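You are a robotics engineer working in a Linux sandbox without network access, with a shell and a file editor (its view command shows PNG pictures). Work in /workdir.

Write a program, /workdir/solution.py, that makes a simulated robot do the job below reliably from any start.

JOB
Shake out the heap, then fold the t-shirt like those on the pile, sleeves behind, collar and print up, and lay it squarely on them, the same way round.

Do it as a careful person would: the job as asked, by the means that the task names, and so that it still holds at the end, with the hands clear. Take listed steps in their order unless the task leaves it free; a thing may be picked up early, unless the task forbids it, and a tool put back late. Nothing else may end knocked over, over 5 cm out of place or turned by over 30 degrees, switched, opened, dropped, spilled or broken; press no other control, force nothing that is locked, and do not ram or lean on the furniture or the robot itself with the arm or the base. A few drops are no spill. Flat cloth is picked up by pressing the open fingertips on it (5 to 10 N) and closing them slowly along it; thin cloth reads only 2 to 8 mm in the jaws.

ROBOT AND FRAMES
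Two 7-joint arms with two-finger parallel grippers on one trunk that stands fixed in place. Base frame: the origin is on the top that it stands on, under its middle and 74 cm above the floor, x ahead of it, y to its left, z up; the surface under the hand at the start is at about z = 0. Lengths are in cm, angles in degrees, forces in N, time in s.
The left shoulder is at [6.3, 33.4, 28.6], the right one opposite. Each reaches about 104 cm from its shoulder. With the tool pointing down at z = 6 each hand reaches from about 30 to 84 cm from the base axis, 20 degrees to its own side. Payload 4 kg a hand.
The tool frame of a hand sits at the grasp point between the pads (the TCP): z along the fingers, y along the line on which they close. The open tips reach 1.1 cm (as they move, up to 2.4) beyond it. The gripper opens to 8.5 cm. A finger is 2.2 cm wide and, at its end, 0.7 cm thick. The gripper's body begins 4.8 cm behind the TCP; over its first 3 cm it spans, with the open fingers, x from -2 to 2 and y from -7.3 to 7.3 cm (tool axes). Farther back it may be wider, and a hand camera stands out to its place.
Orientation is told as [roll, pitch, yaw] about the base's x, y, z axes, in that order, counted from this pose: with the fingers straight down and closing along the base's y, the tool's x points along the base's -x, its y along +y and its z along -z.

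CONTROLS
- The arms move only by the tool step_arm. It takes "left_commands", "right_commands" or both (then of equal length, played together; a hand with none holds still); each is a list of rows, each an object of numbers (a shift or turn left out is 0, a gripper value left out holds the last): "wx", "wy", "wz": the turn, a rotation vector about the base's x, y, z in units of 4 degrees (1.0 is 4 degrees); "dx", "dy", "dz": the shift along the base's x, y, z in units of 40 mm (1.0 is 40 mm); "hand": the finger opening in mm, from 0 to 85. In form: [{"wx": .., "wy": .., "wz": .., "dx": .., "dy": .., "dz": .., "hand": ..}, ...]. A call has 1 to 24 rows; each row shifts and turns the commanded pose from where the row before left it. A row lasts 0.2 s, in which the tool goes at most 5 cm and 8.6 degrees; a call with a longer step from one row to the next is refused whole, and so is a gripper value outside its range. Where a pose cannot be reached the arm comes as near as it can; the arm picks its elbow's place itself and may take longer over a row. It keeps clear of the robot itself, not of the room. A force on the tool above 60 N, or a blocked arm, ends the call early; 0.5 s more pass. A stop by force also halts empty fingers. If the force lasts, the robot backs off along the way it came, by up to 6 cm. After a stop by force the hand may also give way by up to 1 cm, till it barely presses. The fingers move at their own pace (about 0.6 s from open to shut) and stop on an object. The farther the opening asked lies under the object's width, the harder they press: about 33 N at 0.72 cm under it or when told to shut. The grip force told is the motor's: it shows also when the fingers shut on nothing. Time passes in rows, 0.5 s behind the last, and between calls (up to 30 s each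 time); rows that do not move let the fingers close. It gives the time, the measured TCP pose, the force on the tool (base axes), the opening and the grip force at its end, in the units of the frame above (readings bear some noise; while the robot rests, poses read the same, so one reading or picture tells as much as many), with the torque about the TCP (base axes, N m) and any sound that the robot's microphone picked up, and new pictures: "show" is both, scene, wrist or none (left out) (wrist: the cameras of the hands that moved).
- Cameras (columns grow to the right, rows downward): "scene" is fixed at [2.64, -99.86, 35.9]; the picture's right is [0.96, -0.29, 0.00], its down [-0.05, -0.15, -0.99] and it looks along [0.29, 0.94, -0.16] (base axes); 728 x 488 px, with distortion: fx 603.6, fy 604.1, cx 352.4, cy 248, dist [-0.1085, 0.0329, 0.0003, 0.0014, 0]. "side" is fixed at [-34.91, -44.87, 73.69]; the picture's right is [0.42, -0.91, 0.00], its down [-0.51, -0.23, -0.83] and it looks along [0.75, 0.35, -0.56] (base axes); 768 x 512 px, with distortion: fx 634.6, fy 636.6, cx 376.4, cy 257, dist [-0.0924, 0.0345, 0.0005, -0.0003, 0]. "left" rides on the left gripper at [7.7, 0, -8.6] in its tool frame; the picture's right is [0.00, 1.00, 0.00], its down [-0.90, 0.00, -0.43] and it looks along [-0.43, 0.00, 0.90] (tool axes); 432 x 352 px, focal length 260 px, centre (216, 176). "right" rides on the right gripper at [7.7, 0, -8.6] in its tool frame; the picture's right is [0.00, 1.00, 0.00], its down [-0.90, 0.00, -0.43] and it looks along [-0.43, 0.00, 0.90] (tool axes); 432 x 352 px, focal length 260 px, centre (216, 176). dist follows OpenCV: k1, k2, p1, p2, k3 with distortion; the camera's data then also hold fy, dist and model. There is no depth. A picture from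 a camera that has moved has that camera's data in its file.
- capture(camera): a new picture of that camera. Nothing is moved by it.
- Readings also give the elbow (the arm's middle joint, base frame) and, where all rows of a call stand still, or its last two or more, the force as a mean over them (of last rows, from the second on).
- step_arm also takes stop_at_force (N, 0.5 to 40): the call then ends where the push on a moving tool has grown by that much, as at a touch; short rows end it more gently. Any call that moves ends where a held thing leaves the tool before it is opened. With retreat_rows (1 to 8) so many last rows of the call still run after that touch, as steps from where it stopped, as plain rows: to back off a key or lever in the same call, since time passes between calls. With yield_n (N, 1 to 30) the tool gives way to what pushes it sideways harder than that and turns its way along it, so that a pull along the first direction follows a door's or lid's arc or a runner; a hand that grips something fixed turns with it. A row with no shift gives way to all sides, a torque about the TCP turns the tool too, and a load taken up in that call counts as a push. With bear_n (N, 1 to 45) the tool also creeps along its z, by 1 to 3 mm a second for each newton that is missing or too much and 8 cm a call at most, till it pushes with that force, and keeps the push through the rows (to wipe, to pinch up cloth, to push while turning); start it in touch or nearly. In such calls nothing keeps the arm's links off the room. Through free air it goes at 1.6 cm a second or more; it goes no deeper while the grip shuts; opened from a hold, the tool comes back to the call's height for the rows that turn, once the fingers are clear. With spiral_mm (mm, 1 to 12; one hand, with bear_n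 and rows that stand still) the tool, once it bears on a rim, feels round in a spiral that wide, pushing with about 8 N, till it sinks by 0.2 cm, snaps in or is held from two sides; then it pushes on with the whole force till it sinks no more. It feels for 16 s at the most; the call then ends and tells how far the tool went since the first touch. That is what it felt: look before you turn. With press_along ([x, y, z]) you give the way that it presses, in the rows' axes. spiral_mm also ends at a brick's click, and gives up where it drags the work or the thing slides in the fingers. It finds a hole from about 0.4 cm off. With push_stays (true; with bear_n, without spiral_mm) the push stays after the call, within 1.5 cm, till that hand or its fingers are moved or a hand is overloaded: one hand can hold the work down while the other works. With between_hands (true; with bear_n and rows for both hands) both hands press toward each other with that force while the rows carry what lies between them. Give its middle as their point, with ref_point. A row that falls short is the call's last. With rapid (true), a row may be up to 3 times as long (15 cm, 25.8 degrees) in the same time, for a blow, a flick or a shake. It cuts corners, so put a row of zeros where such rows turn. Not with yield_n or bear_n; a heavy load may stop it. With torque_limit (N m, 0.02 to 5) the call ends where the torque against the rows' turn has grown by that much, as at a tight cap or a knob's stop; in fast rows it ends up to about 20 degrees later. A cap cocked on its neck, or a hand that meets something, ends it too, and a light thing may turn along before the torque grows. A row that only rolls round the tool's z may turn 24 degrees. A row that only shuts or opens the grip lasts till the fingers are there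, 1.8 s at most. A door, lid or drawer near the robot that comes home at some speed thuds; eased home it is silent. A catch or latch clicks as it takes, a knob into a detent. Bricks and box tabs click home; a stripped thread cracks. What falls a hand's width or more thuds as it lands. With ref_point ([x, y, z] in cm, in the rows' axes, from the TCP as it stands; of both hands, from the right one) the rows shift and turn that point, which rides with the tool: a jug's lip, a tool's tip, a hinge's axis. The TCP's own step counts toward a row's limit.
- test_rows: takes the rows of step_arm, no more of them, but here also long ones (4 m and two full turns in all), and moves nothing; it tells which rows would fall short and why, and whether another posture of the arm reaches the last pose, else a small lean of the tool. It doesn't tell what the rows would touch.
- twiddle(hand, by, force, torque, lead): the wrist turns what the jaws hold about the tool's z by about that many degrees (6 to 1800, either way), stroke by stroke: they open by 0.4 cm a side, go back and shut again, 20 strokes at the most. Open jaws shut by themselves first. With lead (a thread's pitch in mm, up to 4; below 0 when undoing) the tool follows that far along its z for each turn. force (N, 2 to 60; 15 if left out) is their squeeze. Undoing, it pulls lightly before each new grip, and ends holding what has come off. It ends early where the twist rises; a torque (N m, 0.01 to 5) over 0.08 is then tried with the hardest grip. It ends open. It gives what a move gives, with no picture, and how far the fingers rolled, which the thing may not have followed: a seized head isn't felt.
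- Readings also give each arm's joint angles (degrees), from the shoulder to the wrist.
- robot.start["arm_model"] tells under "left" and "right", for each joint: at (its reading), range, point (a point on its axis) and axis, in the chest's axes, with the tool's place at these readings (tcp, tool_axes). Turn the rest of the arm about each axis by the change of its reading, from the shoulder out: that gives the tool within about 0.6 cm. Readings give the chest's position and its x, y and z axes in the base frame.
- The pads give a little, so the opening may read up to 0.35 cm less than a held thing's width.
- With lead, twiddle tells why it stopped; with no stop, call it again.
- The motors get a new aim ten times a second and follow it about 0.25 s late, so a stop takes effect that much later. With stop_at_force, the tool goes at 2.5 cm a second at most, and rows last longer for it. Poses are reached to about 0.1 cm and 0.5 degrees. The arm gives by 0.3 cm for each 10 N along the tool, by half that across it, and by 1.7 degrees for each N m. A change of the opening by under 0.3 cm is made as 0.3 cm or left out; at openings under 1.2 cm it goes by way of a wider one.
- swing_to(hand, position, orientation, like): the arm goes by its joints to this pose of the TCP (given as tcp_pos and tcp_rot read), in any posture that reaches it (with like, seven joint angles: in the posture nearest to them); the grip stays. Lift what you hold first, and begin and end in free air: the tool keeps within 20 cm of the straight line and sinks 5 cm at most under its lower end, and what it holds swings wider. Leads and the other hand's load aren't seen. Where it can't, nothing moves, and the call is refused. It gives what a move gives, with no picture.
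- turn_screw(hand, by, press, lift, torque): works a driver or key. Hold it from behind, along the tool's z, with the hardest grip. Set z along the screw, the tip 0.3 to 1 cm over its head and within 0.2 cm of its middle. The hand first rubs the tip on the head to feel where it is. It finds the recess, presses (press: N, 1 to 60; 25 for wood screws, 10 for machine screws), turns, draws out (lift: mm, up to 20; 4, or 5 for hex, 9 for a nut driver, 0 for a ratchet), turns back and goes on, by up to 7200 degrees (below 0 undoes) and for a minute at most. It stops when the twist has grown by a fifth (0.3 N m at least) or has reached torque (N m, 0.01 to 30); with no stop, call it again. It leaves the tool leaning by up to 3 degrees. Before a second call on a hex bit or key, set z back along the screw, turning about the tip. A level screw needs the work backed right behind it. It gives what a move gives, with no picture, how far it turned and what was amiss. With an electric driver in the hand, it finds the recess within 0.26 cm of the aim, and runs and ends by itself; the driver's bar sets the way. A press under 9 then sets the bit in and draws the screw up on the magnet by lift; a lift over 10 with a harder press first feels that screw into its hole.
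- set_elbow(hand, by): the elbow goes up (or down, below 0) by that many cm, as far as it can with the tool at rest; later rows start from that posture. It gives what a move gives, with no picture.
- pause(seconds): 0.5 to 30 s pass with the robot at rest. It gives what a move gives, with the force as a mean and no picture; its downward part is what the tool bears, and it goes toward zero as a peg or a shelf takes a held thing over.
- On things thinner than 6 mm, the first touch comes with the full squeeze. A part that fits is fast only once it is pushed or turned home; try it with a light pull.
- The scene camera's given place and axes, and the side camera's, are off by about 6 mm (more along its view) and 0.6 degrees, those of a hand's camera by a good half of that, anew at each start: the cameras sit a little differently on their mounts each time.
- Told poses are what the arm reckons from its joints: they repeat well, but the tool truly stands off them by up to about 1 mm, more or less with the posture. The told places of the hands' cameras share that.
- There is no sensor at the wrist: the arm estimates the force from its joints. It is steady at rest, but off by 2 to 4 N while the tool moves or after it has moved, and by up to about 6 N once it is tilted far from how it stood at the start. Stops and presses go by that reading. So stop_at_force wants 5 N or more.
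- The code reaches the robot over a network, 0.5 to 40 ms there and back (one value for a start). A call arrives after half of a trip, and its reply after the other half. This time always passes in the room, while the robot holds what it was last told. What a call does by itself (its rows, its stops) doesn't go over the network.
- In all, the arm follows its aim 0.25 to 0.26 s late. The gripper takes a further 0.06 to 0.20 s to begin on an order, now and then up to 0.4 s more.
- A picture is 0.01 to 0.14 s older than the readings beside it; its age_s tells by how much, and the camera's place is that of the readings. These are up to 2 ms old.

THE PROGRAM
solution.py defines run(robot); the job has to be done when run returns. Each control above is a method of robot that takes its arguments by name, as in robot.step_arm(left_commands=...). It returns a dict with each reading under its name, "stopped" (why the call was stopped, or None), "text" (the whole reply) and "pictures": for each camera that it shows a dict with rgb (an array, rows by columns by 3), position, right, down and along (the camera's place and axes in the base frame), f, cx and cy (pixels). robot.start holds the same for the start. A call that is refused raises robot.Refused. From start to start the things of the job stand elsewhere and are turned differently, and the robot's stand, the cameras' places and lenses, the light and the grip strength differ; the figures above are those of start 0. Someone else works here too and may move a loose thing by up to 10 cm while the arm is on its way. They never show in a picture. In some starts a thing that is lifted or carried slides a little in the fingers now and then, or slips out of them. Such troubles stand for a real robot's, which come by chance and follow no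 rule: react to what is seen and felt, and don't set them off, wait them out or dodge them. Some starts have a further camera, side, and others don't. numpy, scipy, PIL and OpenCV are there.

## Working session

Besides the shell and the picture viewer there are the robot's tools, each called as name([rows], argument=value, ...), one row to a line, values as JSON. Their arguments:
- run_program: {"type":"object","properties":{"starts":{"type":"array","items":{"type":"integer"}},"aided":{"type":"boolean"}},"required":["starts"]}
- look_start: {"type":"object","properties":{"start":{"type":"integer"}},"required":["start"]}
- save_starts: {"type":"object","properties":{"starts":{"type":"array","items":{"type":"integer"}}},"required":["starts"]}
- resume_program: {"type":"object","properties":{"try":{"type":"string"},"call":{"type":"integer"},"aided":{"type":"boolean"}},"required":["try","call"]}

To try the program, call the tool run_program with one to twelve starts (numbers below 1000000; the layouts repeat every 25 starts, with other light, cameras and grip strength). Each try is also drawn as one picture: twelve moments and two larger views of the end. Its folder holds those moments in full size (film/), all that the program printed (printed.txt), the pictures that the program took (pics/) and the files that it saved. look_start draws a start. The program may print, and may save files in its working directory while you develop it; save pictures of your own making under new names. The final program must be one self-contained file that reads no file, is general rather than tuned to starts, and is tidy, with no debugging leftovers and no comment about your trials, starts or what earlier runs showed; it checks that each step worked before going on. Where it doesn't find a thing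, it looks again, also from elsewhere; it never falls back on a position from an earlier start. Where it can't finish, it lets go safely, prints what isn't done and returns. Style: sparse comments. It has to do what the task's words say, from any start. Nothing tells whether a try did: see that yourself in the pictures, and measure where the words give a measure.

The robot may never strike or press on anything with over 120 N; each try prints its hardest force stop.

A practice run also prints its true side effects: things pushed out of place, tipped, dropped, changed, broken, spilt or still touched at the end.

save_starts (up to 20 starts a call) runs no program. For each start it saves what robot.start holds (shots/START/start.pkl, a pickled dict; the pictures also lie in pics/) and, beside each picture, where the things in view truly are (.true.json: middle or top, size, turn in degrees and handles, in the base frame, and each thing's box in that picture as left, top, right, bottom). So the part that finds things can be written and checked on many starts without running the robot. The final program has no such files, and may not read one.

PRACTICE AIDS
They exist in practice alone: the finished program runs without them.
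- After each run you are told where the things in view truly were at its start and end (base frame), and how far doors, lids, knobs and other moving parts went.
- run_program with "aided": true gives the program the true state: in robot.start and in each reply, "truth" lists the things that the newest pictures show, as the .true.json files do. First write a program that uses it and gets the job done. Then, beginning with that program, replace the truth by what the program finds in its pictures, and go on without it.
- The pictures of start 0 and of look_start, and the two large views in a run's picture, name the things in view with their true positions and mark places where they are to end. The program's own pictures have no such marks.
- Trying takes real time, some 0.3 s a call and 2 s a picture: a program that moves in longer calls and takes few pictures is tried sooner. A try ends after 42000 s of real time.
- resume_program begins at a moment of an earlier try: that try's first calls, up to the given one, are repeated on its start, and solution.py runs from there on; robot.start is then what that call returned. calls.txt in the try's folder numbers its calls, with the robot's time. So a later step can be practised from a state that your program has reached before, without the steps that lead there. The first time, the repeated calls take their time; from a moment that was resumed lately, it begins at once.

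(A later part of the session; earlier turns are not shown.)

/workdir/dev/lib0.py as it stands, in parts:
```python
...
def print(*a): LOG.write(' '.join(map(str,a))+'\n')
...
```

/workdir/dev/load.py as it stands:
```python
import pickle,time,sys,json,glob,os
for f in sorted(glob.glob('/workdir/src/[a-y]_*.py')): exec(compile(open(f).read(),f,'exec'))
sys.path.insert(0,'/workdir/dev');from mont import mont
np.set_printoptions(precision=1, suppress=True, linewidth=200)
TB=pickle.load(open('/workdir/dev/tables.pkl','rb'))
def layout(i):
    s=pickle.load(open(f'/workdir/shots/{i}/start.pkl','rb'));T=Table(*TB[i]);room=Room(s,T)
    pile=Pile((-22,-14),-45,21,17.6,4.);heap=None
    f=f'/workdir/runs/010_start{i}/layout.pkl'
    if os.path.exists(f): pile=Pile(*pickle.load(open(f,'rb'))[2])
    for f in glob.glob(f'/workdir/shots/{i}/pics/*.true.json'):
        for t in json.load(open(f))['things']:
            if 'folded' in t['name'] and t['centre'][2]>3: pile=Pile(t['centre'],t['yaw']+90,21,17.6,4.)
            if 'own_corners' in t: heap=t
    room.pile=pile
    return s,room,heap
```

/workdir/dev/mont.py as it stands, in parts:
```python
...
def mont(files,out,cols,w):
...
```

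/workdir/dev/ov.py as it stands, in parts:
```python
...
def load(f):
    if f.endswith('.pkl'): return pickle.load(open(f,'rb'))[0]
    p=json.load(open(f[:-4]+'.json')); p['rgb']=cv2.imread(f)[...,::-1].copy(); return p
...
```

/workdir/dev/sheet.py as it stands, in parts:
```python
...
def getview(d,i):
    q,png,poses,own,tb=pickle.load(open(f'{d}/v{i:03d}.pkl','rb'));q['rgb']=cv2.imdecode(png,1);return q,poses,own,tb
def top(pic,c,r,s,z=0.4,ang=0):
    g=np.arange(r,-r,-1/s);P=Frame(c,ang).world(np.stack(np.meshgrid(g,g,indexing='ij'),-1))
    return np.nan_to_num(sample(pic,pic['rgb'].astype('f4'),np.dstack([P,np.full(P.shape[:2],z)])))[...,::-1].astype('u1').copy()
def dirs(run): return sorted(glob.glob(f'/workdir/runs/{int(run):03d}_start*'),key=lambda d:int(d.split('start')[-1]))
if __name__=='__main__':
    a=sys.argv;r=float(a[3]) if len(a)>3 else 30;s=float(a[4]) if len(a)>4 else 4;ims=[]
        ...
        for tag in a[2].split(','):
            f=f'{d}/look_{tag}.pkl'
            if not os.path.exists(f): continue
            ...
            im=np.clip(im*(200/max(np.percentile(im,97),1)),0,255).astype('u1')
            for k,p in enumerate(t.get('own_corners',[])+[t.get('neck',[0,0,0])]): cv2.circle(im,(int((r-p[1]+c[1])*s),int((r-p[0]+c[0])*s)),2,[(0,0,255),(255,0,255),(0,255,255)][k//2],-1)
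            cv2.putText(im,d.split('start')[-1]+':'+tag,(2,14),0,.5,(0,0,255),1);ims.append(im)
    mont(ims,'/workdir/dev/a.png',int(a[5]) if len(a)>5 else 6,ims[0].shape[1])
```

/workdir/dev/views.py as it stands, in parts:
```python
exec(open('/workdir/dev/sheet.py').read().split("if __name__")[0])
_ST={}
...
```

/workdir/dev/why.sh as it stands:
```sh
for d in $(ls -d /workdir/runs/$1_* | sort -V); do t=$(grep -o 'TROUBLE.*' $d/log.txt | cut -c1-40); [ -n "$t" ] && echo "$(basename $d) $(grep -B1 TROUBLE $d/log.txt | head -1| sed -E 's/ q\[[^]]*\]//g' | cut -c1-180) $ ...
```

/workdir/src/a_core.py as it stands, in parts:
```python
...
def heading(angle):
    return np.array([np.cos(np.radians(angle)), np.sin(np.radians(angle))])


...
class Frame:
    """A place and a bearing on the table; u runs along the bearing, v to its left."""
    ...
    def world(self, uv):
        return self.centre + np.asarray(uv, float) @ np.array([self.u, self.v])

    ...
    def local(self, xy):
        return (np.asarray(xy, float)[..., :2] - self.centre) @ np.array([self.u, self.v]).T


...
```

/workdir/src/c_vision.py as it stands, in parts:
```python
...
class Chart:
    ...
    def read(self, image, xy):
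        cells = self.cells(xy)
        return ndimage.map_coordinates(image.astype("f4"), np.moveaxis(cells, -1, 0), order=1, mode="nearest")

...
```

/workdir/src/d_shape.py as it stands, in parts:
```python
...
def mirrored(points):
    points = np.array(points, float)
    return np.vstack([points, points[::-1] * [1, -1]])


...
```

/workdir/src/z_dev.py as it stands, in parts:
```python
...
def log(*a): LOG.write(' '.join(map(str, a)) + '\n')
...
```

run_program(starts=[200,201,202,203,204,205,207,208,210,213,215,219], aided=true)

```text
start 200: the program ran to its end; ended at 278 s after 138 calls; force stops 0; side effects: none; picture: runs/015_start200/film.png
truly, at the start (base frame, cm): rumpled teal t-shirt middle [24.1, -11.3, 3.2], its own corners (two of the hem, then the upper outer ends) [[16.2, -11.8, 0.1], [23.4, -10.9, 0.1], [29.1, -21.1, 0.1], [18.5, -3.6, 0.1]], the middle of its top edge [32.5, -13.5, 0.5], 21% lying open; folded teal t-shirt middle [15.7, -56.9, 3.6], turned -79.0 degrees; folded teal t-shirt middle [15.7, -56.0, 1.5], turned -82.0 degrees; shirt board middle [15.4, -56.6, 0.3], turned -80.0 degrees
truly, at the end (base frame, cm): rumpled teal t-shirt middle [15.6, -56.5, 6.3], its own corners (two of the hem, then the upper outer ends) [[23.2, -49.7, 5.1], [21.7, -56.3, 5.6], [21.2, -64.1, 5.4], [18.9, -49.4, 6.7]], the middle of its top edge [24.3, -55.1, 4.8], 25% lying open; folded teal t-shirt middle [15.7, -56.9, 3.6], turned -79.0 degrees; folded teal t-shirt middle [15.7, -56.0, 1.5], turned -82.0 degrees; shirt board middle [15.4, -56.6, 0.3], turned -80.0 degrees

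start 201: the program crashed; ended at 84 s after 47 calls; force stops 0; side effects: none; picture: runs/015_start201/film.png
truly, at the start (base frame, cm): rumpled teal t-shirt middle [1.0, -16.6, 3.2], its own corners (two of the hem, then the upper outer ends) [[-3.3, -23.3, 0.1], [0.3, -17.0, 0.1], [11.9, -18.4, 0.1], [-8.5, -16.5, 0.1]], the middle of its top edge [7.8, -11.1, 0.5], 20% lying open; folded teal t-shirt middle [28.1, -40.4, 3.6], turned -51.0 degrees; folded teal t-shirt middle [28.1, -40.7, 1.5], turned -53.0 degrees; shirt board middle [27.7, -40.3, 0.3], turned -52.0 degrees
truly, at the end (base frame, cm): rumpled teal t-shirt middle [28.3, -10.8, 0.7], its own corners (two of the hem, then the upper outer ends) [[7.6, 0.7, 0.2], [37.2, 11.1, 0.2], [52.1, -11.3, 0.1], [13.3, -22.8, 2.1]], the middle of its top edge [28.1, -7.1, 0.6], 64% lying open
Traceback (most recent call last):
  File "solution.py", line 1499, in run
    try: _run(robot)
         ~~~~^^^^^^^
  File "solution.py", line 1424, in run
    if job.step():
       ~~~~~~~~^^
  File "solution.py", line 1492, in _logged_step
    try: return _step(job)
                ~~~~~^^^^^
  File "solution.py", line 1251, in step
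    self.unfold(shape, face_up)
    ~~~~~~~~~~~^^^^^^^^^^^^^^^^
  File "solution.py", line 1278, in unfold
    self.draw(shape)
    ~~~~~~~~~^^^^^^^
  File "solution.py", line 1334, in draw
    for grip in [shape.centre] * heap + [shape.tip(i) for i in peaks] + [shape.centre]:
                ~~~~~~~~~~~~~~~^~~~~~
TypeError: can't multiply sequence by non-int of type 'numpy.bool'

start 202: the program ran to its end; ended at 330 s after 183 calls; force stops 0; side effects: none; picture: runs/015_start202/film.png
truly, at the start (base frame, cm): rumpled teal t-shirt middle [13.8, 12.1, 3.2], its own corners (two of the hem, then the upper outer ends) [[9.0, 18.5, 0.1], [13.7, 12.9, 0.1], [8.3, 2.6, 0.1], [17.2, 21.0, 0.1]], the middle of its top edge [16.6, 3.9, 0.5], 21% lying open
truly, at the end (base frame, cm): rumpled teal t-shirt middle [-20.9, -13.0, 6.5], its own corners (two of the hem, then the upper outer ends) [[-15.7, -12.8, 4.8], [-16.3, -22.9, 4.8], [-11.1, -22.5, 6.7], [-9.4, -7.4, 1.1]], the middle of its top edge [-16.8, -15.7, 4.9], 29% lying open; folded teal t-shirt middle [-23.2, -12.2, 3.6], turned -111.0 degrees; folded teal t-shirt middle [-23.4, -11.9, 1.5], turned -113.0 degrees; shirt board middle [-23.4, -11.8, 0.3], turned -112.0 degrees

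start 203: the program ran to its end; ended at 380 s after 191 calls; force stops 0; side effects: none; picture: runs/015_start203/film.png
truly, at the start (base frame, cm): rumpled teal t-shirt middle [16.1, 8.4, 3.2], its own corners (two of the hem, then the upper outer ends) [[10.7, 14.2, 0.1], [16.0, 9.1, 0.1], [11.6, -1.7, 0.1], [18.6, 17.5, 0.1]], the middle of its top edge [19.7, 0.4, 0.5], 20% lying open
truly, at the end (base frame, cm): rumpled teal t-shirt middle [37.0, 4.0, 0.6], its own corners (two of the hem, then the upper outer ends) [[35.9, 28.7, 1.9], [50.2, 20.9, 1.7], [42.6, -12.9, 0.6], [13.8, 2.6, 1.5]], the middle of its top edge [29.8, -14.3, 0.2], 72% lying open; folded teal t-shirt middle [-22.0, -16.6, 3.6], turned -158.0 degrees; folded teal t-shirt middle [-21.5, -15.8, 1.5], turned -161.0 degrees; shirt board middle [-21.9, -16.2, 0.3], turned -160.0 degrees
Not done: the shirt is not folded and on the pile (None).

start 204: the program ran to its end; ended at 413 s after 207 calls; force stops 0; side effects: none; picture: runs/015_start204/film.png
truly, at the start (base frame, cm): rumpled teal t-shirt middle [12.9, -11.1, 3.2], its own corners (two of the hem, then the upper outer ends) [[9.7, -18.3, 0.1], [12.3, -11.5, 0.1], [23.9, -11.0, 0.1], [3.5, -12.5, 0.1]], the middle of its top edge [18.7, -4.6, 0.5], 20% lying open; folded teal t-shirt middle [39.0, -41.7, 3.6], turned -63.0 degrees; folded teal t-shirt middle [38.5, -41.5, 1.5], turned -66.0 degrees; shirt board middle [38.6, -41.6, 0.3], turned -64.0 degrees
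truly, at the end (base frame, cm): rumpled teal t-shirt middle [32.7, -1.9, 0.4], its own corners (two of the hem, then the upper outer ends) [[22.2, 22.7, 0.2], [53.1, 15.2, 0.6], [45.5, -13.9, 0.1], [15.3, -7.5, 0.1]], the middle of its top edge [28.5, -21.0, 0.2], 93% lying open; folded teal t-shirt middle [39.0, -41.7, 3.6], turned -63.0 degrees; folded teal t-shirt middle [38.5, -41.5, 1.5], turned -66.0 degrees; shirt board middle [38.6, -41.6, 0.3], turned -64.0 degrees
Not done: the shirt is not folded and on the pile (None).

start 205: the program ran to its end; ended at 392 s after 196 calls; force stops 0; side effects: none; picture: runs/015_start205/film.png
truly, at the start (base frame, cm): rumpled teal t-shirt middle [16.9, -5.3, 3.2], its own corners (two of the hem, then the upper outer ends) [[9.1, -6.8, 0.1], [16.2, -5.1, 0.1], [23.0, -14.6, 0.1], [10.5, 1.6, 0.1]], the middle of its top edge [25.5, -6.6, 0.5], 21% lying open; folded teal t-shirt middle [17.4, -57.1, 3.6], turned -77.0 degrees; folded teal t-shirt middle [17.3, -56.1, 1.5], turned -80.0 degrees
truly, at the end (base frame, cm): rumpled teal t-shirt middle [29.7, 17.8, 0.9], its own corners (two of the hem, then the upper outer ends) [[47.7, 30.2, 1.2], [51.0, 14.5, 0.2], [21.7, -0.5, 0.1], [34.8, 12.0, 0.1]], the middle of its top edge [11.3, 11.3, 0.2], 51% lying open; folded teal t-shirt middle [17.4, -57.1, 3.6], turned -77.0 degrees; folded teal t-shirt middle [17.3, -56.1, 1.5], turned -80.0 degrees; shirt board middle [17.0, -56.8, 0.3], turned -79.0 degrees
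Not done: the shirt is not folded and on the pile (None).

start 207: the program ran to its end; ended at 338 s after 183 calls; force stops 0; side effects: none; picture: runs/015_start207/film.png
truly, at the start (base frame, cm): rumpled teal t-shirt middle [17.3, -19.1, 3.2], its own corners (two of the hem, then the upper outer ends) [[10.1, -22.4, 0.1], [16.6, -19.0, 0.1], [25.5, -26.5, 0.1], [9.4, -13.9, 0.1]], the middle of its top edge [26.0, -18.2, 0.5], 21% lying open; folded teal t-shirt middle [36.3, -40.8, 3.6], turned -67.0 degrees; folded teal t-shirt middle [35.6, -40.4, 1.5], turned -69.0 degrees; shirt board middle [35.9, -40.6, 0.3], turned -68.0 degrees
truly, at the end (base frame, cm): rumpled teal t-shirt middle [38.9, -40.1, 6.3], its own corners (two of the hem, then the upper outer ends) [[46.0, -39.0, 5.1], [43.0, -39.6, 5.5], [42.6, -47.5, 5.5], [47.7, -28.7, 0.8]], the middle of its top edge [47.6, -37.1, 3.0], 25% lying open; folded teal t-shirt middle [36.3, -40.8, 3.6], turned -67.0 degrees; folded teal t-shirt middle [35.6, -40.4, 1.5], turned -69.0 degrees; shirt board middle [35.9, -40.6, 0.3], turned -68.0 degrees

start 208: the program ran to its end; ended at 373 s after 193 calls; force stops 0; side effects: none; picture: runs/015_start208/film.png
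truly, at the start (base frame, cm): rumpled teal t-shirt middle [17.0, 12.9, 3.2], its own corners (two of the hem, then the upper outer ends) [[11.0, 18.1, 0.1], [16.7, 13.6, 0.1], [13.7, 2.4, 0.1], [18.4, 22.3, 0.1]], the middle of its top edge [21.4, 5.4, 0.5], 20% lying open
truly, at the end (base frame, cm): rumpled teal t-shirt middle [-20.0, -19.9, 6.5], its own corners (two of the hem, then the upper outer ends) [[-13.8, -27.1, 6.0], [-21.0, -24.2, 4.8], [-22.8, -31.4, 1.8], [-9.9, -21.9, 2.1]], the middle of its top edge [-15.7, -26.5, 6.2], 24% lying open; folded teal t-shirt middle [-22.1, -17.4, 3.6], turned -153.0 degrees; folded teal t-shirt middle [-21.9, -16.9, 1.5], turned -156.0 degrees; shirt board middle [-22.0, -17.0, 0.3], turned -155.0 degrees

start 210: the program ran to its end; ended at 379 s after 200 calls; force stops 0; side effects: none; picture: runs/015_start210/film.png
truly, at the start (base frame, cm): rumpled teal t-shirt middle [2.1, -14.9, 3.2], its own corners (two of the hem, then the upper outer ends) [[-4.2, -19.7, 0.1], [1.4, -15.0, 0.1], [11.8, -20.3, 0.1], [-6.7, -11.6, 0.1]], the middle of its top edge [10.4, -12.1, 0.5], 21% lying open; folded teal t-shirt middle [26.5, -41.4, 3.6], turned -37.0 degrees; folded teal t-shirt middle [26.0, -40.9, 1.5], turned -40.0 degrees; shirt board middle [26.1, -41.5, 0.3], turned -39.0 degrees
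truly, at the end (base frame, cm): rumpled teal t-shirt middle [31.3, -5.2, 0.6], its own corners (two of the hem, then the upper outer ends) [[35.0, 18.0, 2.3], [40.5, -2.2, 1.4], [10.0, -21.0, 2.6], [53.2, -7.5, 0.9]], the middle of its top edge [32.4, -22.7, 0.2], 68% lying open; folded teal t-shirt middle [26.5, -41.5, 3.6], turned -37.0 degrees; folded teal t-shirt middle [26.0, -40.9, 1.5], turned -40.0 degrees; shirt board middle [26.1, -41.5, 0.3], turned -39.0 degrees
Not done: the shirt is not folded and on the pile (the shirt has been moved).

start 213: the program ran to its end; ended at 380 s after 181 calls; force stops 0; side effects: none; picture: runs/015_start213/film.png
truly, at the start (base frame, cm): rumpled teal t-shirt middle [13.9, -9.2, 3.2], its own corners (two of the hem, then the upper outer ends) [[9.2, -15.6, 0.1], [13.2, -9.5, 0.1], [24.7, -11.7, 0.1], [4.5, -8.6, 0.1]], the middle of its top edge [21.0, -4.2, 0.5], 21% lying open; folded teal t-shirt middle [37.0, -39.0, 3.6], turned -43.0 degrees; folded teal t-shirt middle [36.6, -38.8, 1.5], turned -46.0 degrees; shirt board middle [36.6, -39.0, 0.3], turned -45.0 degrees
truly, at the end (base frame, cm): rumpled teal t-shirt middle [34.0, 6.3, 0.5], its own corners (two of the hem, then the upper outer ends) [[8.5, 16.1, 0.2], [35.4, 30.0, 0.2], [52.6, 5.8, 0.3], [24.8, -9.6, 0.6]], the middle of its top edge [45.4, -9.8, 0.2], 88% lying open; folded teal t-shirt middle [37.0, -39.0, 3.6], turned -43.0 degrees; folded teal t-shirt middle [36.6, -38.8, 1.5], turned -46.0 degrees; shirt board middle [36.6, -39.0, 0.3], turned -45.0 degrees
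Not done: the shirt is not folded and on the pile (the shirt has been moved).

start 215: the program ran to its end; ended at 378 s after 187 calls; force stops 0; side effects: none; picture: runs/015_start215/film.png
truly, at the start (base frame, cm): rumpled teal t-shirt middle [6.2, -18.6, 3.2], its own corners (two of the hem, then the upper outer ends) [[1.7, -25.2, 0.1], [5.5, -19.0, 0.1], [17.0, -20.8, 0.1], [-3.3, -18.3, 0.1]], the middle of its top edge [13.1, -13.4, 0.5], 20% lying open; folded teal t-shirt middle [38.8, -49.6, 3.6], turned -42.0 degrees; folded teal t-shirt middle [38.4, -49.3, 1.5], turned -44.0 degrees; shirt board middle [38.3, -49.6, 0.3], turned -43.0 degrees
truly, at the end (base frame, cm): rumpled teal t-shirt middle [34.6, 5.4, 1.4], its own corners (two of the hem, then the upper outer ends) [[18.2, 9.1, 0.2], [48.2, 5.8, 0.1], [59.1, 4.6, 0.7], [11.5, 7.5, 0.9]], the middle of its top edge [35.3, 7.6, 1.4], 31% lying open; folded teal t-shirt middle [38.8, -49.6, 3.6], turned -42.0 degrees; folded teal t-shirt middle [38.4, -49.3, 1.5], turned -44.0 degrees; shirt board middle [38.3, -49.6, 0.3], turned -43.0 degrees
Not done: the shirt is not folded and on the pile (stopped in row 12 (left hand): the arm was blocked (upper arm on something outside); the commanded pose is now the measured one).

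start 219: the program ran to its end; ended at 224 s after 129 calls; force stops 0; side effects: none; picture: runs/015_start219/film.png
truly, at the start (base frame, cm): rumpled teal t-shirt middle [14.0, 6.4, 3.2], its own corners (two of the hem, then the upper outer ends) [[8.0, 11.6, 0.1], [13.8, 7.1, 0.1], [10.6, -4.1, 0.1], [15.5, 15.7, 0.1]], the middle of its top edge [18.4, -1.1, 0.5], 21% lying open
truly, at the end (base frame, cm): rumpled teal t-shirt middle [29.5, 2.7, 2.4], its own corners (two of the hem, then the upper outer ends) [[22.3, 8.1, 0.2], [27.4, 3.6, 0.2], [22.7, -7.3, 0.1], [28.1, 12.4, 0.1]], the middle of its top edge [32.3, -5.3, 0.8], 21% lying open; folded teal t-shirt middle [-20.8, -18.4, 3.6], turned -154.0 degrees; folded teal t-shirt middle [-20.6, -17.9, 1.5], turned -156.0 degrees; shirt board middle [-20.7, -18.0, 0.3], turned -155.0 degrees
Not done: the shirt is not folded and on the pile (the shirt has been moved).
```

```bash
cd /workdir; cat > dev/story.py <<'E'
# story.py RUN [starts]: one line per look
import sys,glob,re
for d in sorted(glob.glob(f'/workdir/runs/{int(sys.argv[1]):03d}_start*'),key=lambda d:int(d.split('start')[-1].split('_')[0])):
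    n=d.split('start')[-1]
    if len(sys.argv)>2 and n not in sys.argv[2].split(','): continue
    o=[]
    for l in open(d+'/log.txt'):
        if l.startswith('LOOK'): m=re.match(r'LOOK (\d+) area (\d+) sun (\d+)',l);o.append(f' |{m[1]}:A{m[2]}'+(f'/s{m[3]}' if int(m[3])>3 else ''))
        elif l.startswith('SPREAD'): o.append(' S'+re.match(r'SPREAD (\[[^]]*\])',l)[1].replace(' ',''))
        elif l.startswith('MOVE'): o.append(' '+l[5:l.index('{')].strip().replace(' ',''))
        elif l.startswith('FRAME'): m=re.findall(r'-?\d+',l.replace('.0','').replace('64',''));o.append(' F'+(','.join(m[:3]) if m else 'none'))
        elif l.startswith('TROUBLE'): o.append(' !'+l[8:].split('<')[0].strip().replace('the shirt has been ','').replace('the ','')[:60])
        elif l.startswith('CRASH'): o.append(' CRASH')
        elif l.startswith('#') and 'stopped' in l and 'stretch' not in l: o.append(' ['+l.split()[0]+' stop]')
    print(n+''.join(o))
E
python3 dev/story.py 15; grep -h "stopped\|stretch" runs/015_*/log.txt | sed -E 's/ q\[[^]]*\]//g;s/^#[0-9]+ \[[^]]*\] step_arm//' | cut -c1-290 | head -24
```

```text
200 |0:A295 F40,-3,210 tips |1:A949/s12 F40,-3,210 hem |2:A1416 S[] side1 |3:A1093 S[1] side-1 |4:A722 S[-1,1] half |5:A370 stack
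201 |0:A320 F28,0,285 tips |1:A954/s21 CRASH
202 |0:A308 draw |1:A305 F37,12,135 tips |2:A944/s4 F37,12,135 !moved |3:A919/s5 F37,12,135 !moved |4:A937/s4 F37,12,135 hem |5:A1400 S[] side1 |6:A1092 S[1] side-1 |7:A799 S[-1,1] !moved |8:A759 S[-1,1] half |9:A390 stack
203 |0:A300 draw |1:A299 F37,9,135 tips |2:A930/s13 F34,6,120 hem |3:A1390 S[] side1 |4:A1106 S[1] side-1 |5:A714 F34,6,195 tips |6:A672 F34,6,195 tips |7:A829/s16 F31,0,75 tips |8:A1154/s37 F37,3,240 hem |9:A1426 S[] side1
204 |0:A293 F31,-3,255 tips |1:A936/s18 F31,-3,255 hem |2:A1371 S[] F31,-3,255 hem |3:A1346 S[] F31,-3,255 hem |4:A1310 F31,-3,270 tips |5:A810 F31,0,285 hem |6:A1250/s43 F31,-3,270 tips |7:A978/s32 F31,-3,270 tips |8:A1005/s36 F31,-3,270 tips |9:A1114 F31,-3,255 hem
205 |0:A310 draw |1:A327 F40,-3,210 tips |2:A475 F40,-3,210 tips |3:A481 F40,-3,210 tips |4:A492 F40,-3,210 tips |5:A514 F40,-3,210 tips |6:A984/s15 F40,-3,210 hem |7:A1378 S[] side1 |8:A1038 S[1] side-1 |9:A698 F37,9,120 tips
207 |0:A302 F28,-3,270 tips |1:A423/s59 F37,-6,165 tips |2:A1017/s4 F37,0,150 hem |3:A1441 S[] side1 |4:A1049 S[1] !moved |5:A1039 S[1] !moved |6:A1045 S[1] side-1 |7:A705 S[-1,1] half |8:A358 stack
208 |0:A310 draw |1:A318 F40,9,135 !moved |2:A321 F40,9,135 !moved |3:A320 F37,12,210 tips |4:A688/s12 F40,6,210 tips |5:A1045 F40,6,210 hem |6:A1315 S[] side1 |7:A1129 S[1] side-1 |8:A768 S[-1,1] half |9:A382 stack
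210 |0:A302 F31,-6,165 tips |1:A983/s14 F37,-9,150 hem |2:A1404 S[] side1 |3:A1072 S[1] !moved |4:A1040 F31,-6,165 tips [#87 stop] |5:A443 draw |6:A463/s20 F31,-6,165 tips |7:A873 F37,-9,150 tips |8:A815 F37,-9,150 tips |9:A1021/s34 F37,-9,150 tips
213 |0:A305 draw |1:A349 F28,3,285 tips |2:A541 F28,3,285 tips |3:A447 F28,3,285 tips |4:A450 F28,3,285 tips |5:A963/s15 F28,3,285 hem |6:A1398 S[] F34,3,300 !moved |7:A1384 S[] F34,3,300 !moved |8:A1383 S[] F31,3,285 hem |9:A1357 S[] F34,3,300 hem
215 |0:A306 F31,-6,255 !moved |1:A302 F31,-6,255 tips |2:A997 F31,-6,255 hem |3:A1348 S[] F31,-6,255 tips |4:A891 F31,-6,255 tips |5:A880 F31,-6,255 tips |6:A875 F37,-9,150 hem |7:A1286/s43 F31,-6,255 !moved |8:A1298/s39 F31,-6,255 tips |9:A996/s37 F31,-6,255 tips [#171 stop] !stopped in row 12 (left hand): arm was blocked (upper arm on
219 |0:A313 draw |1:A315 F37,6,150 !moved |2:A299 F37,6,150 !moved |3:A299 F34,6,195 !moved |4:A315 F37,6,150 !moved |5:A300 F37,6,150 !moved |6:A300 F37,3,210 !moved |7:A317 F37,6,150 !moved |8:A300 F34,6,195 !moved |9:A300 F34,6,195 !moved
/13 unfold>shake_out>stretch stopped in row 13 (right hand): the force on the tool changed by as much as was asked; the commanded pose now lies on the row's line, as far along as the tool got l [42.2, 23.3, 36.8] F[3.6, -2.2, 0.0] w0.32/37.3 | r [63.5, -14.0, 36.8] F[-4.5, 4.9, 0.7] w0.38/
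/1 unfold>shake_out>stretch  l [42.9, 22.2, 36.8] F[0.8, 1.4, -0.1] w0.32/37.8 | r [62.8, -12.8, 36.8] F[-3.1, 2.0, 1.0] w0.38/37.6
/12 unfold>shake_out>stretch stopped in row 12 (left hand): the force on the tool changed by as much as was asked; the commanded pose now lies on the row's line, as far along as the tool got l [44.6, 19.9, 36.6] F[-1.4, -0.5, 0.6] w0.37/39.9 | r [3.5, 8.9, 36.9] F[2.4, 1.3, -0.2] w0.37/38.
/1 unfold>shake_out>stretch  l [43.2, 19.6, 36.7] F[0.7, -0.3, 0.6] w0.37/39.6 | r [4.9, 9.3, 36.8] F[-1.0, -1.1, -0.9] w0.37/38.6
/13 unfold>shake_out>stretch stopped in row 13 (left hand): the force on the tool changed by as much as was asked; the commanded pose now lies on the row's line, as far along as the tool got l [61.9, 15.6, 36.8] F[-0.1, 1.4, -1.1] w0.4/34.7 | r [33.2, -13.2, 36.7] F[1.3, -0.2, -1.6] w0.32/
/1 unfold>shake_out>stretch  l [60.8, 14.7, 36.7] F[-0.4, 2.8, 0.0] w0.4/35.1 | r [34.3, -12.1, 36.7] F[0.0, -0.4, -0.9] w0.32/35.0
/13 unfold>shake_out>stretch  l [63.1, 13.9, 36.7] F[-4.0, -2.6, 0.5] w0.55/3.8 | r [32.0, -17.2, 36.8] F[3.4, 2.4, 0.4] w0.33/39.9
/2 unfold>shake_out>stretch  l [42.7, 31.0, 36.8] F[0.4, -3.7, -0.5] w0.35/39.9 | r [54.1, -11.3, 36.7] F[-0.3, 1.9, 0.2] w0.45/36.0
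/3 unfold>shake_out>stretch  l [42.8, 31.1, 36.8] F[0.3, -1.2, 0.5] w0.35/12.9 | r [54.1, -11.4, 36.9] F[-0.3, 1.4, 0.3] w0.53/39.4
/2 unfold>shake_out>stretch  l [5.8, -8.8, 36.8] F[1.3, -0.3, -0.2] w0.4/39.4 | r [48.3, -20.4, 36.6] F[0.5, 0.0, 0.7] w0.33/40.1
/13 unfold>shake_out>stretch stopped in row 13 (right hand): the force on the tool changed by as much as was asked; the commanded pose now lies on the row's line, as far along as the tool got l [14.4, 17.0, 36.6] F[2.7, -0.9, -0.9] w0.55/25.8 | r [55.1, 6.0, 36.9] F[-4.1, 2.1, 0.7] w0.39/3
/1 unfold>shake_out>stretch  l [15.8, 16.7, 36.6] F[-0.3, -1.8, -2.4] w0.55/25.3 | r [53.8, 6.4, 36.9] F[-1.5, 0.1, 0.5] w0.39/34.3
/12 unfold>shake_out>stretch  l [42.0, 23.5, 36.8] F[0.4, -0.7, 0.1] w0.28/37.1 | r [63.8, -14.6, 36.7] F[-2.3, 1.9, 0.1] w0.37/36.9
/1 unfold>shake_out>stretch  l [42.0, 23.5, 36.9] F[0.6, -1.4, 1.0] w0.28/36.7 | r [63.9, -14.5, 36.8] F[-3.1, 2.3, 0.3] w0.37/32.0
/2 unfold>shake_out>stretch  l [63.3, 7.1, 36.6] F[-1.7, -2.2, 1.4] w0.37/36.5 | r [25.4, -15.0, 36.7] F[-0.8, -1.4, 0.1] w0.37/37.4
/12 unfold>shake_out>stretch stopped in row 12 (left hand): the held thing left the tool; the commanded pose is now the measured one l [6.0, 12.3, 36.6] F[-1.7, -0.1, -0.8] w0.0/19.4 | r [49.9, 11.8, 36.8] F[1.2, 1.6, 0.8] w0.48/23.7
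/1 unfold>shake_out>stretch  l [7.5, 12.4, 36.6] F[-1.1, 0.9, -2.3] w0.0/19.8 | r [48.4, 11.9, 36.7] F[2.5, 2.3, -0.4] w0.48/24.0
/4 unfold>shake_out>stretch  l [57.1, 11.4, 36.8] F[-1.5, -0.8, -2.4] w0.33/24.1 | r [45.7, -31.2, 36.7] F[0.5, 4.0, 1.0] w0.29/24.2
/13 unfold>shake_out>stretch stopped in row 10 (left hand): the force on the tool changed by as much as was asked; the commanded pose now lies on the row's line, as far along as the tool got l [41.2, 34.4, 36.8] F[2.6, -5.7, 0.4] w0.41/43.6 | r [58.4, 4.7, 36.8] F[-2.9, 2.8, -2.4] w0.27/44
/1 unfold>shake_out>stretch  l [41.9, 33.4, 36.8] F[1.0, -2.0, 0.1] w0.41/43.7 | r [57.8, 5.7, 36.7] F[0.8, 1.4, -4.1] w0.27/43.7
/3 unfold>shake_out>stretch  l [41.9, 32.6, 36.9] F[0.4, -0.9, 0.5] w0.31/6.2 | r [63.9, -5.6, 36.7] F[-0.2, 0.2, -2.7] w0.41/7.9
/12 unfold>shake_out>stretch stopped in row 12 (right hand): the force on the tool changed by as much as was asked; the commanded pose now lies on the row's line, as far along as the tool got l [51.0, 11.0, 36.7] F[0.2, -3.1, -1.1] w0.29/25.4 | r [39.8, -30.8, 36.9] F[0.0, 1.7, 0.6] w0.29/
/1 unfold>shake_out>stretch  l [50.7, 9.6, 36.7] F[0.6, 0.5, -1.5] w0.29/25.1 | r [40.2, -29.4, 36.9] F[-0.4, -2.3, -0.5] w0.29/25.2
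/17 unfold>shake_out>carry stopped in row 4 (left hand): the held thing left the tool; the commanded pose is now the measured one l [20.5, -2.7, 14.7] F[0.8, 0.7, -1.5] w0.0/10.7 | r [61.6, -9.4, 14.6] F[-0.8, -2.7, -0.1] w0.36/20.1
```

```bash
cd /workdir; cat > dev/tile.py <<'E'
# tile.py RUN half px cols start:tag,tag ... : top views with outline, planned pinches and truth
exec(open('/workdir/dev/sheet.py').read().split("if __name__")[0])
a=sys.argv;r=float(a[2]);s=float(a[3]);ims=[]
for item in a[5:]:
    n,tags=item.split(':');d=f'/workdir/runs/{int(a[1]):03d}_start{n}'
    tags=[os.path.basename(f)[5:-4] for f in sorted(glob.glob(d+'/look_*.pkl'),key=os.path.getmtime)] if tags=='*' else tags.split(',')
    for tag in tags:
        if not os.path.exists(f'{d}/look_{tag}.pkl'): continue
        i,t,c=pickle.load(open(f'{d}/look_{tag}.pkl','rb'));ang=0;z=.4
        if tag[0]=='e': pl=pickle.load(open(d+'/pile.pkl','rb'));ang=pl['angle'];z=6.5
        pic=getview(d,i)[0];im=top(pic,c,r,s,z,ang);F=Frame(c,ang)
        im=np.clip(im*(205/max(np.percentile(im,97),1)),0,255).astype('u1')
        px=lambda P:((r-F.local(np.atleast_2d(P))[:,::-1])*s).astype('i4')
        if tag[0]=='e': cv2.polylines(im,[px(F.world(mirrored([(-11.45,9.45),(11.45,9.45)])))],True,(0,0,255),1)
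        for k,p in enumerate(t.get('own_corners',[])+[t.get('neck',[0,0,0])]): cv2.circle(im,tuple(map(int,px(p[:2])[0])),2,[(0,0,255),(255,0,255),(0,255,255)][k//2],-1)
        name=''
        if os.path.exists(f'{d}/move_{tag}.pkl'):
            name,w=pickle.load(open(f'{d}/move_{tag}.pkl','rb'))
            for k in w.values(): e=heading(k[0,3]+90)*1.75;cv2.polylines(im,[px([k[0,:2]-e,k[0,:2]+e])],False,(255,255,255),2)
        cv2.putText(im,f'{n}:{tag} {name}',(2,13),0,.45,(0,0,255),1);ims.append(im)
mont(ims,'/workdir/dev/a.png',int(a[4]),ims[0].shape[1])
E
python3 dev/tile.py 15 24 5.5 6 200:3,4,5,e0,e1,e2 202:6,8,9,e0,e1,e2 207:6,7,8,e0,e1,e2 208:7,8,9,e0,e1,e2; grep -h VARIANT runs/015_start{200,202,207,208}/log.txt
```

```text
VARIANT (15.3, 15.2) 1.5 60 0
VARIANT (14.0, 17.0) 2.2 70 0
VARIANT (15.3, 15.2) 2.2 70 0
VARIANT (14.6, 16.2) 1.2 50 30
```

View /workdir/dev/a.png

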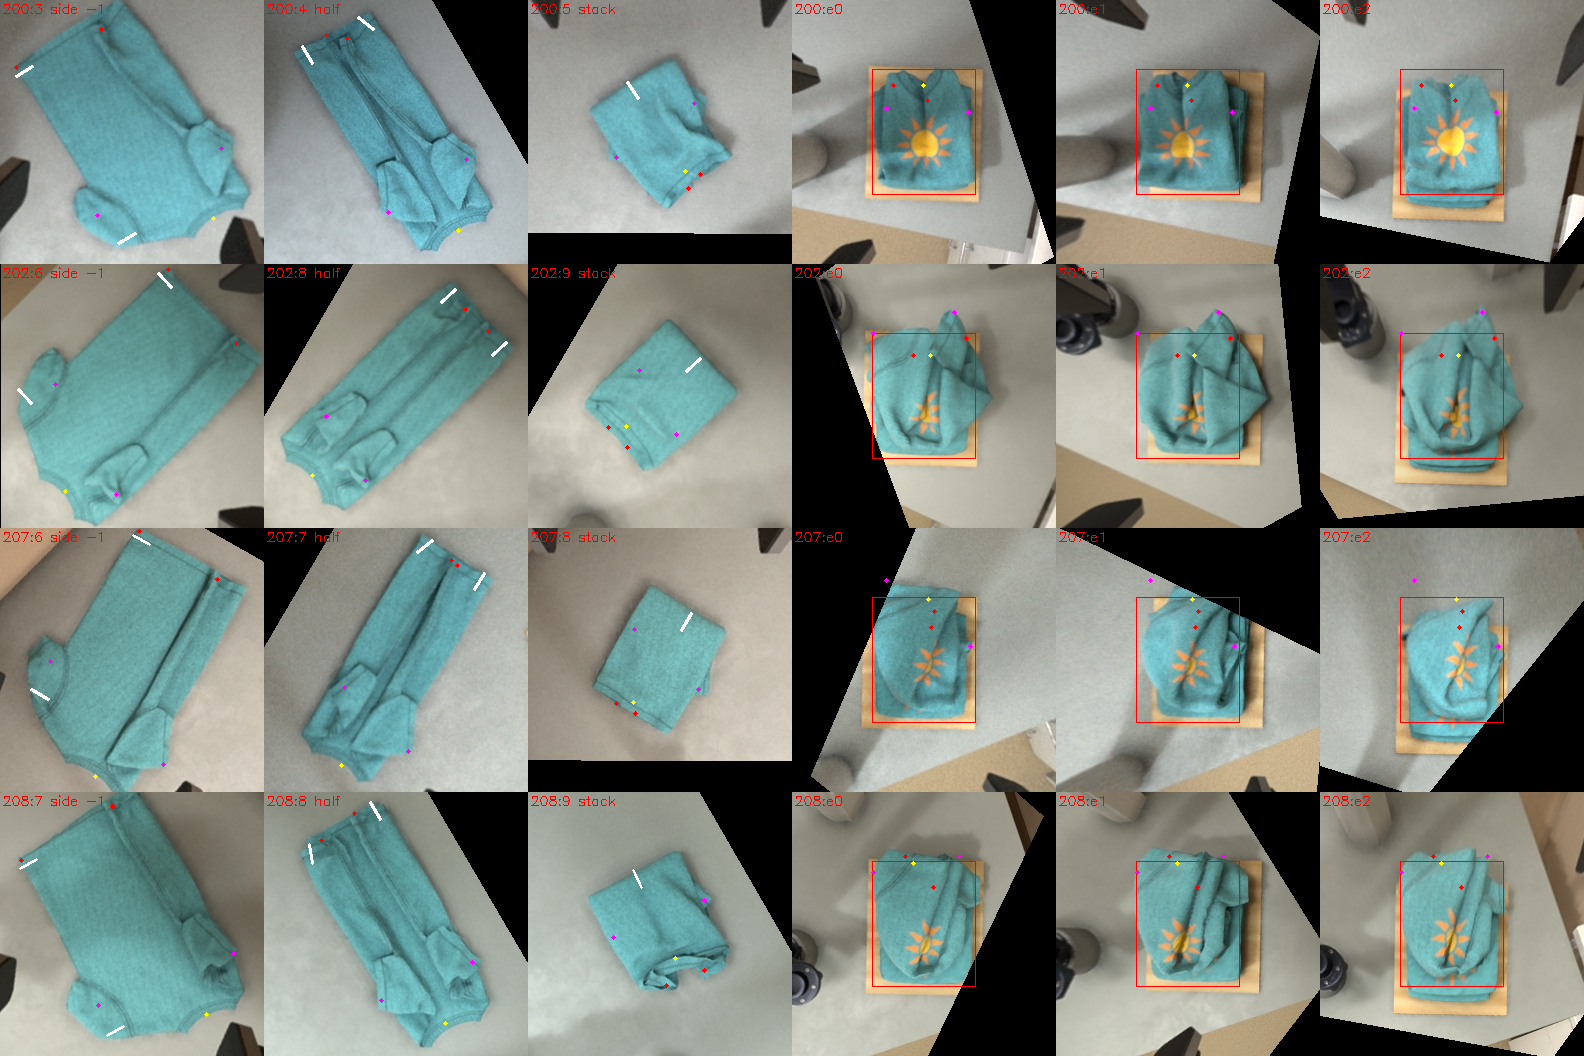

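```bash
cd /workdir; ls runs/015_start207/film; tail -32 runs/015_start207/log.txt | cut -c1-170 | head -22; tail -12 runs/015_start207/calls.txt | cut -c1-120
```

```text
00_0s.png
01_12s.png
02_34s.png
03_60s.png
04_85s.png
05_104s.png
06_132s.png
07_165s.png
08_196s.png
09_234s.png
10_296s.png
11_338s.png
#158 [1351s t=296.2] pause/0 pile_at>look_at>settle  
#159 capture right look_at>view>picture
#160 [1353s t=298.1] step_arm/5 look_at>bring>travel  r [32.6, -56.4, 31.0] F[2.6, 3.2, 0.6] w8.52/0.1 q[-57, 18, 1, 90, -18, 90, 136]
#161 [1354s t=299.1] pause/0 pile_at>look_at>settle  
#162 capture right look_at>view>picture
PILE [ 37.1 -40.6] [22.9 21.7 17.5  4.8]
#163 [1357s t=303.5] step_arm/14 approach>bring>travel  r [36.0, -1.4, 14.1] F[0.8, 0.4, -0.9] w7.05/0.1 q[40, 29, -9, 103, 6, 49, 6]
#164 [1359s t=306.0] step_arm/9 approach>bring>travel  l [6.8, 6.0, 30.1] F[-1.6, 1.8, -1.9] w6.99/0.2 q[46, -4, -39, 111, -3, 72, 5]
#165 capture right confirm>view>picture
MOVE stack {'r': ([36.0, -1.4, 4.0, 58.3], [29.8, -43.7, 9.3])}
#166 [1363s t=307.2] step_arm/3 step>stack>pinch  r [35.9, -1.4, 4.0] F[1.1, 1.1, 2.8] w7.05/0.0 q[42, 39, -7, 108, 8, 34, 4]
#167 [1399s t=309.7] step_arm/3 step>stack>pinch  r [36.0, -1.4, 3.5] F[1.0, 1.9, 6.2] w0.81/13.8 q[42, 40, -7, 108, 9, 33, 4]
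#168 [1438s t=312.4] step_arm/7 step>stack>carry  r [25.9, 4.8, 30.6] F[2.9, 1.9, 0.3] w0.75/13.8 q[53, 18, -13, 86, 4, 77, -7]
#169 [1486s t=316.2] step_arm/13 _logged_step>step>stack  r [50.0, -35.1, 31.1] F[1.7, 0.9, -1.2] w0.72/12.1 q[-9, 19, -9, 83, 3, 78, 113]
#170 [1523s t=318.9] step_arm/11 _logged_step>step>stack  r [29.8, -43.7, 9.4] F[2.4, 2.8, -0.1] w0.72/12.6 q[-27, 18, -3, 137, 2, 26, 136]
#171 [1542s t=320.8] step_arm/1 step>stack>release  r [29.8, -43.8, 9.4] F[2.7, 1.2, -0.7] w5.04/0.0 q[-27, 18, -3, 137, 2, 26, 136]
#172 [1549s t=321.9] step_arm/3 step>stack>release  r [28.8, -44.2, 19.4] F[0.9, 1.0, -1.3] w5.04/0.0 q[-30, 2, -4, 128, 0, 50, 139]
HISTORY ['tips', 'tips', 'hem', 'side 1', 'side -1', 'side -1', 'side -1', 'half', 'stack']
#173 [1550s t=323.3] step_arm/4 look_at>bring>travel  r [37.1, -46.5, 35.6] F[0.8, 2.2, -0.4] w8.52/0.1 q[-30, 6, -1, 92, -5, 86, 118]
#174 [1551s t=325.6] step_arm/9 look_at>bring>travel  l [31.7, 24.7, 30.0] F[-2.0, 0.5, 0.7] w8.52/0.1 q[13, -4, -4, 112, 0, 72, 0]
#175 [1552s t=326.6] pause/0 after>look_at>settle  
#176 capture right look_at>view>picture
172 321.9 s step_arm
173 323.3 s step_arm
174 325.6 s step_arm
175 326.6 s pause
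176 326.6 s capture
177 329.9 s step_arm
178 330.9 s pause
179 330.9 s capture
180 335.0 s step_arm
181 337.1 s swing_to
182 338.2 s pause
183 338.2 s capture
```

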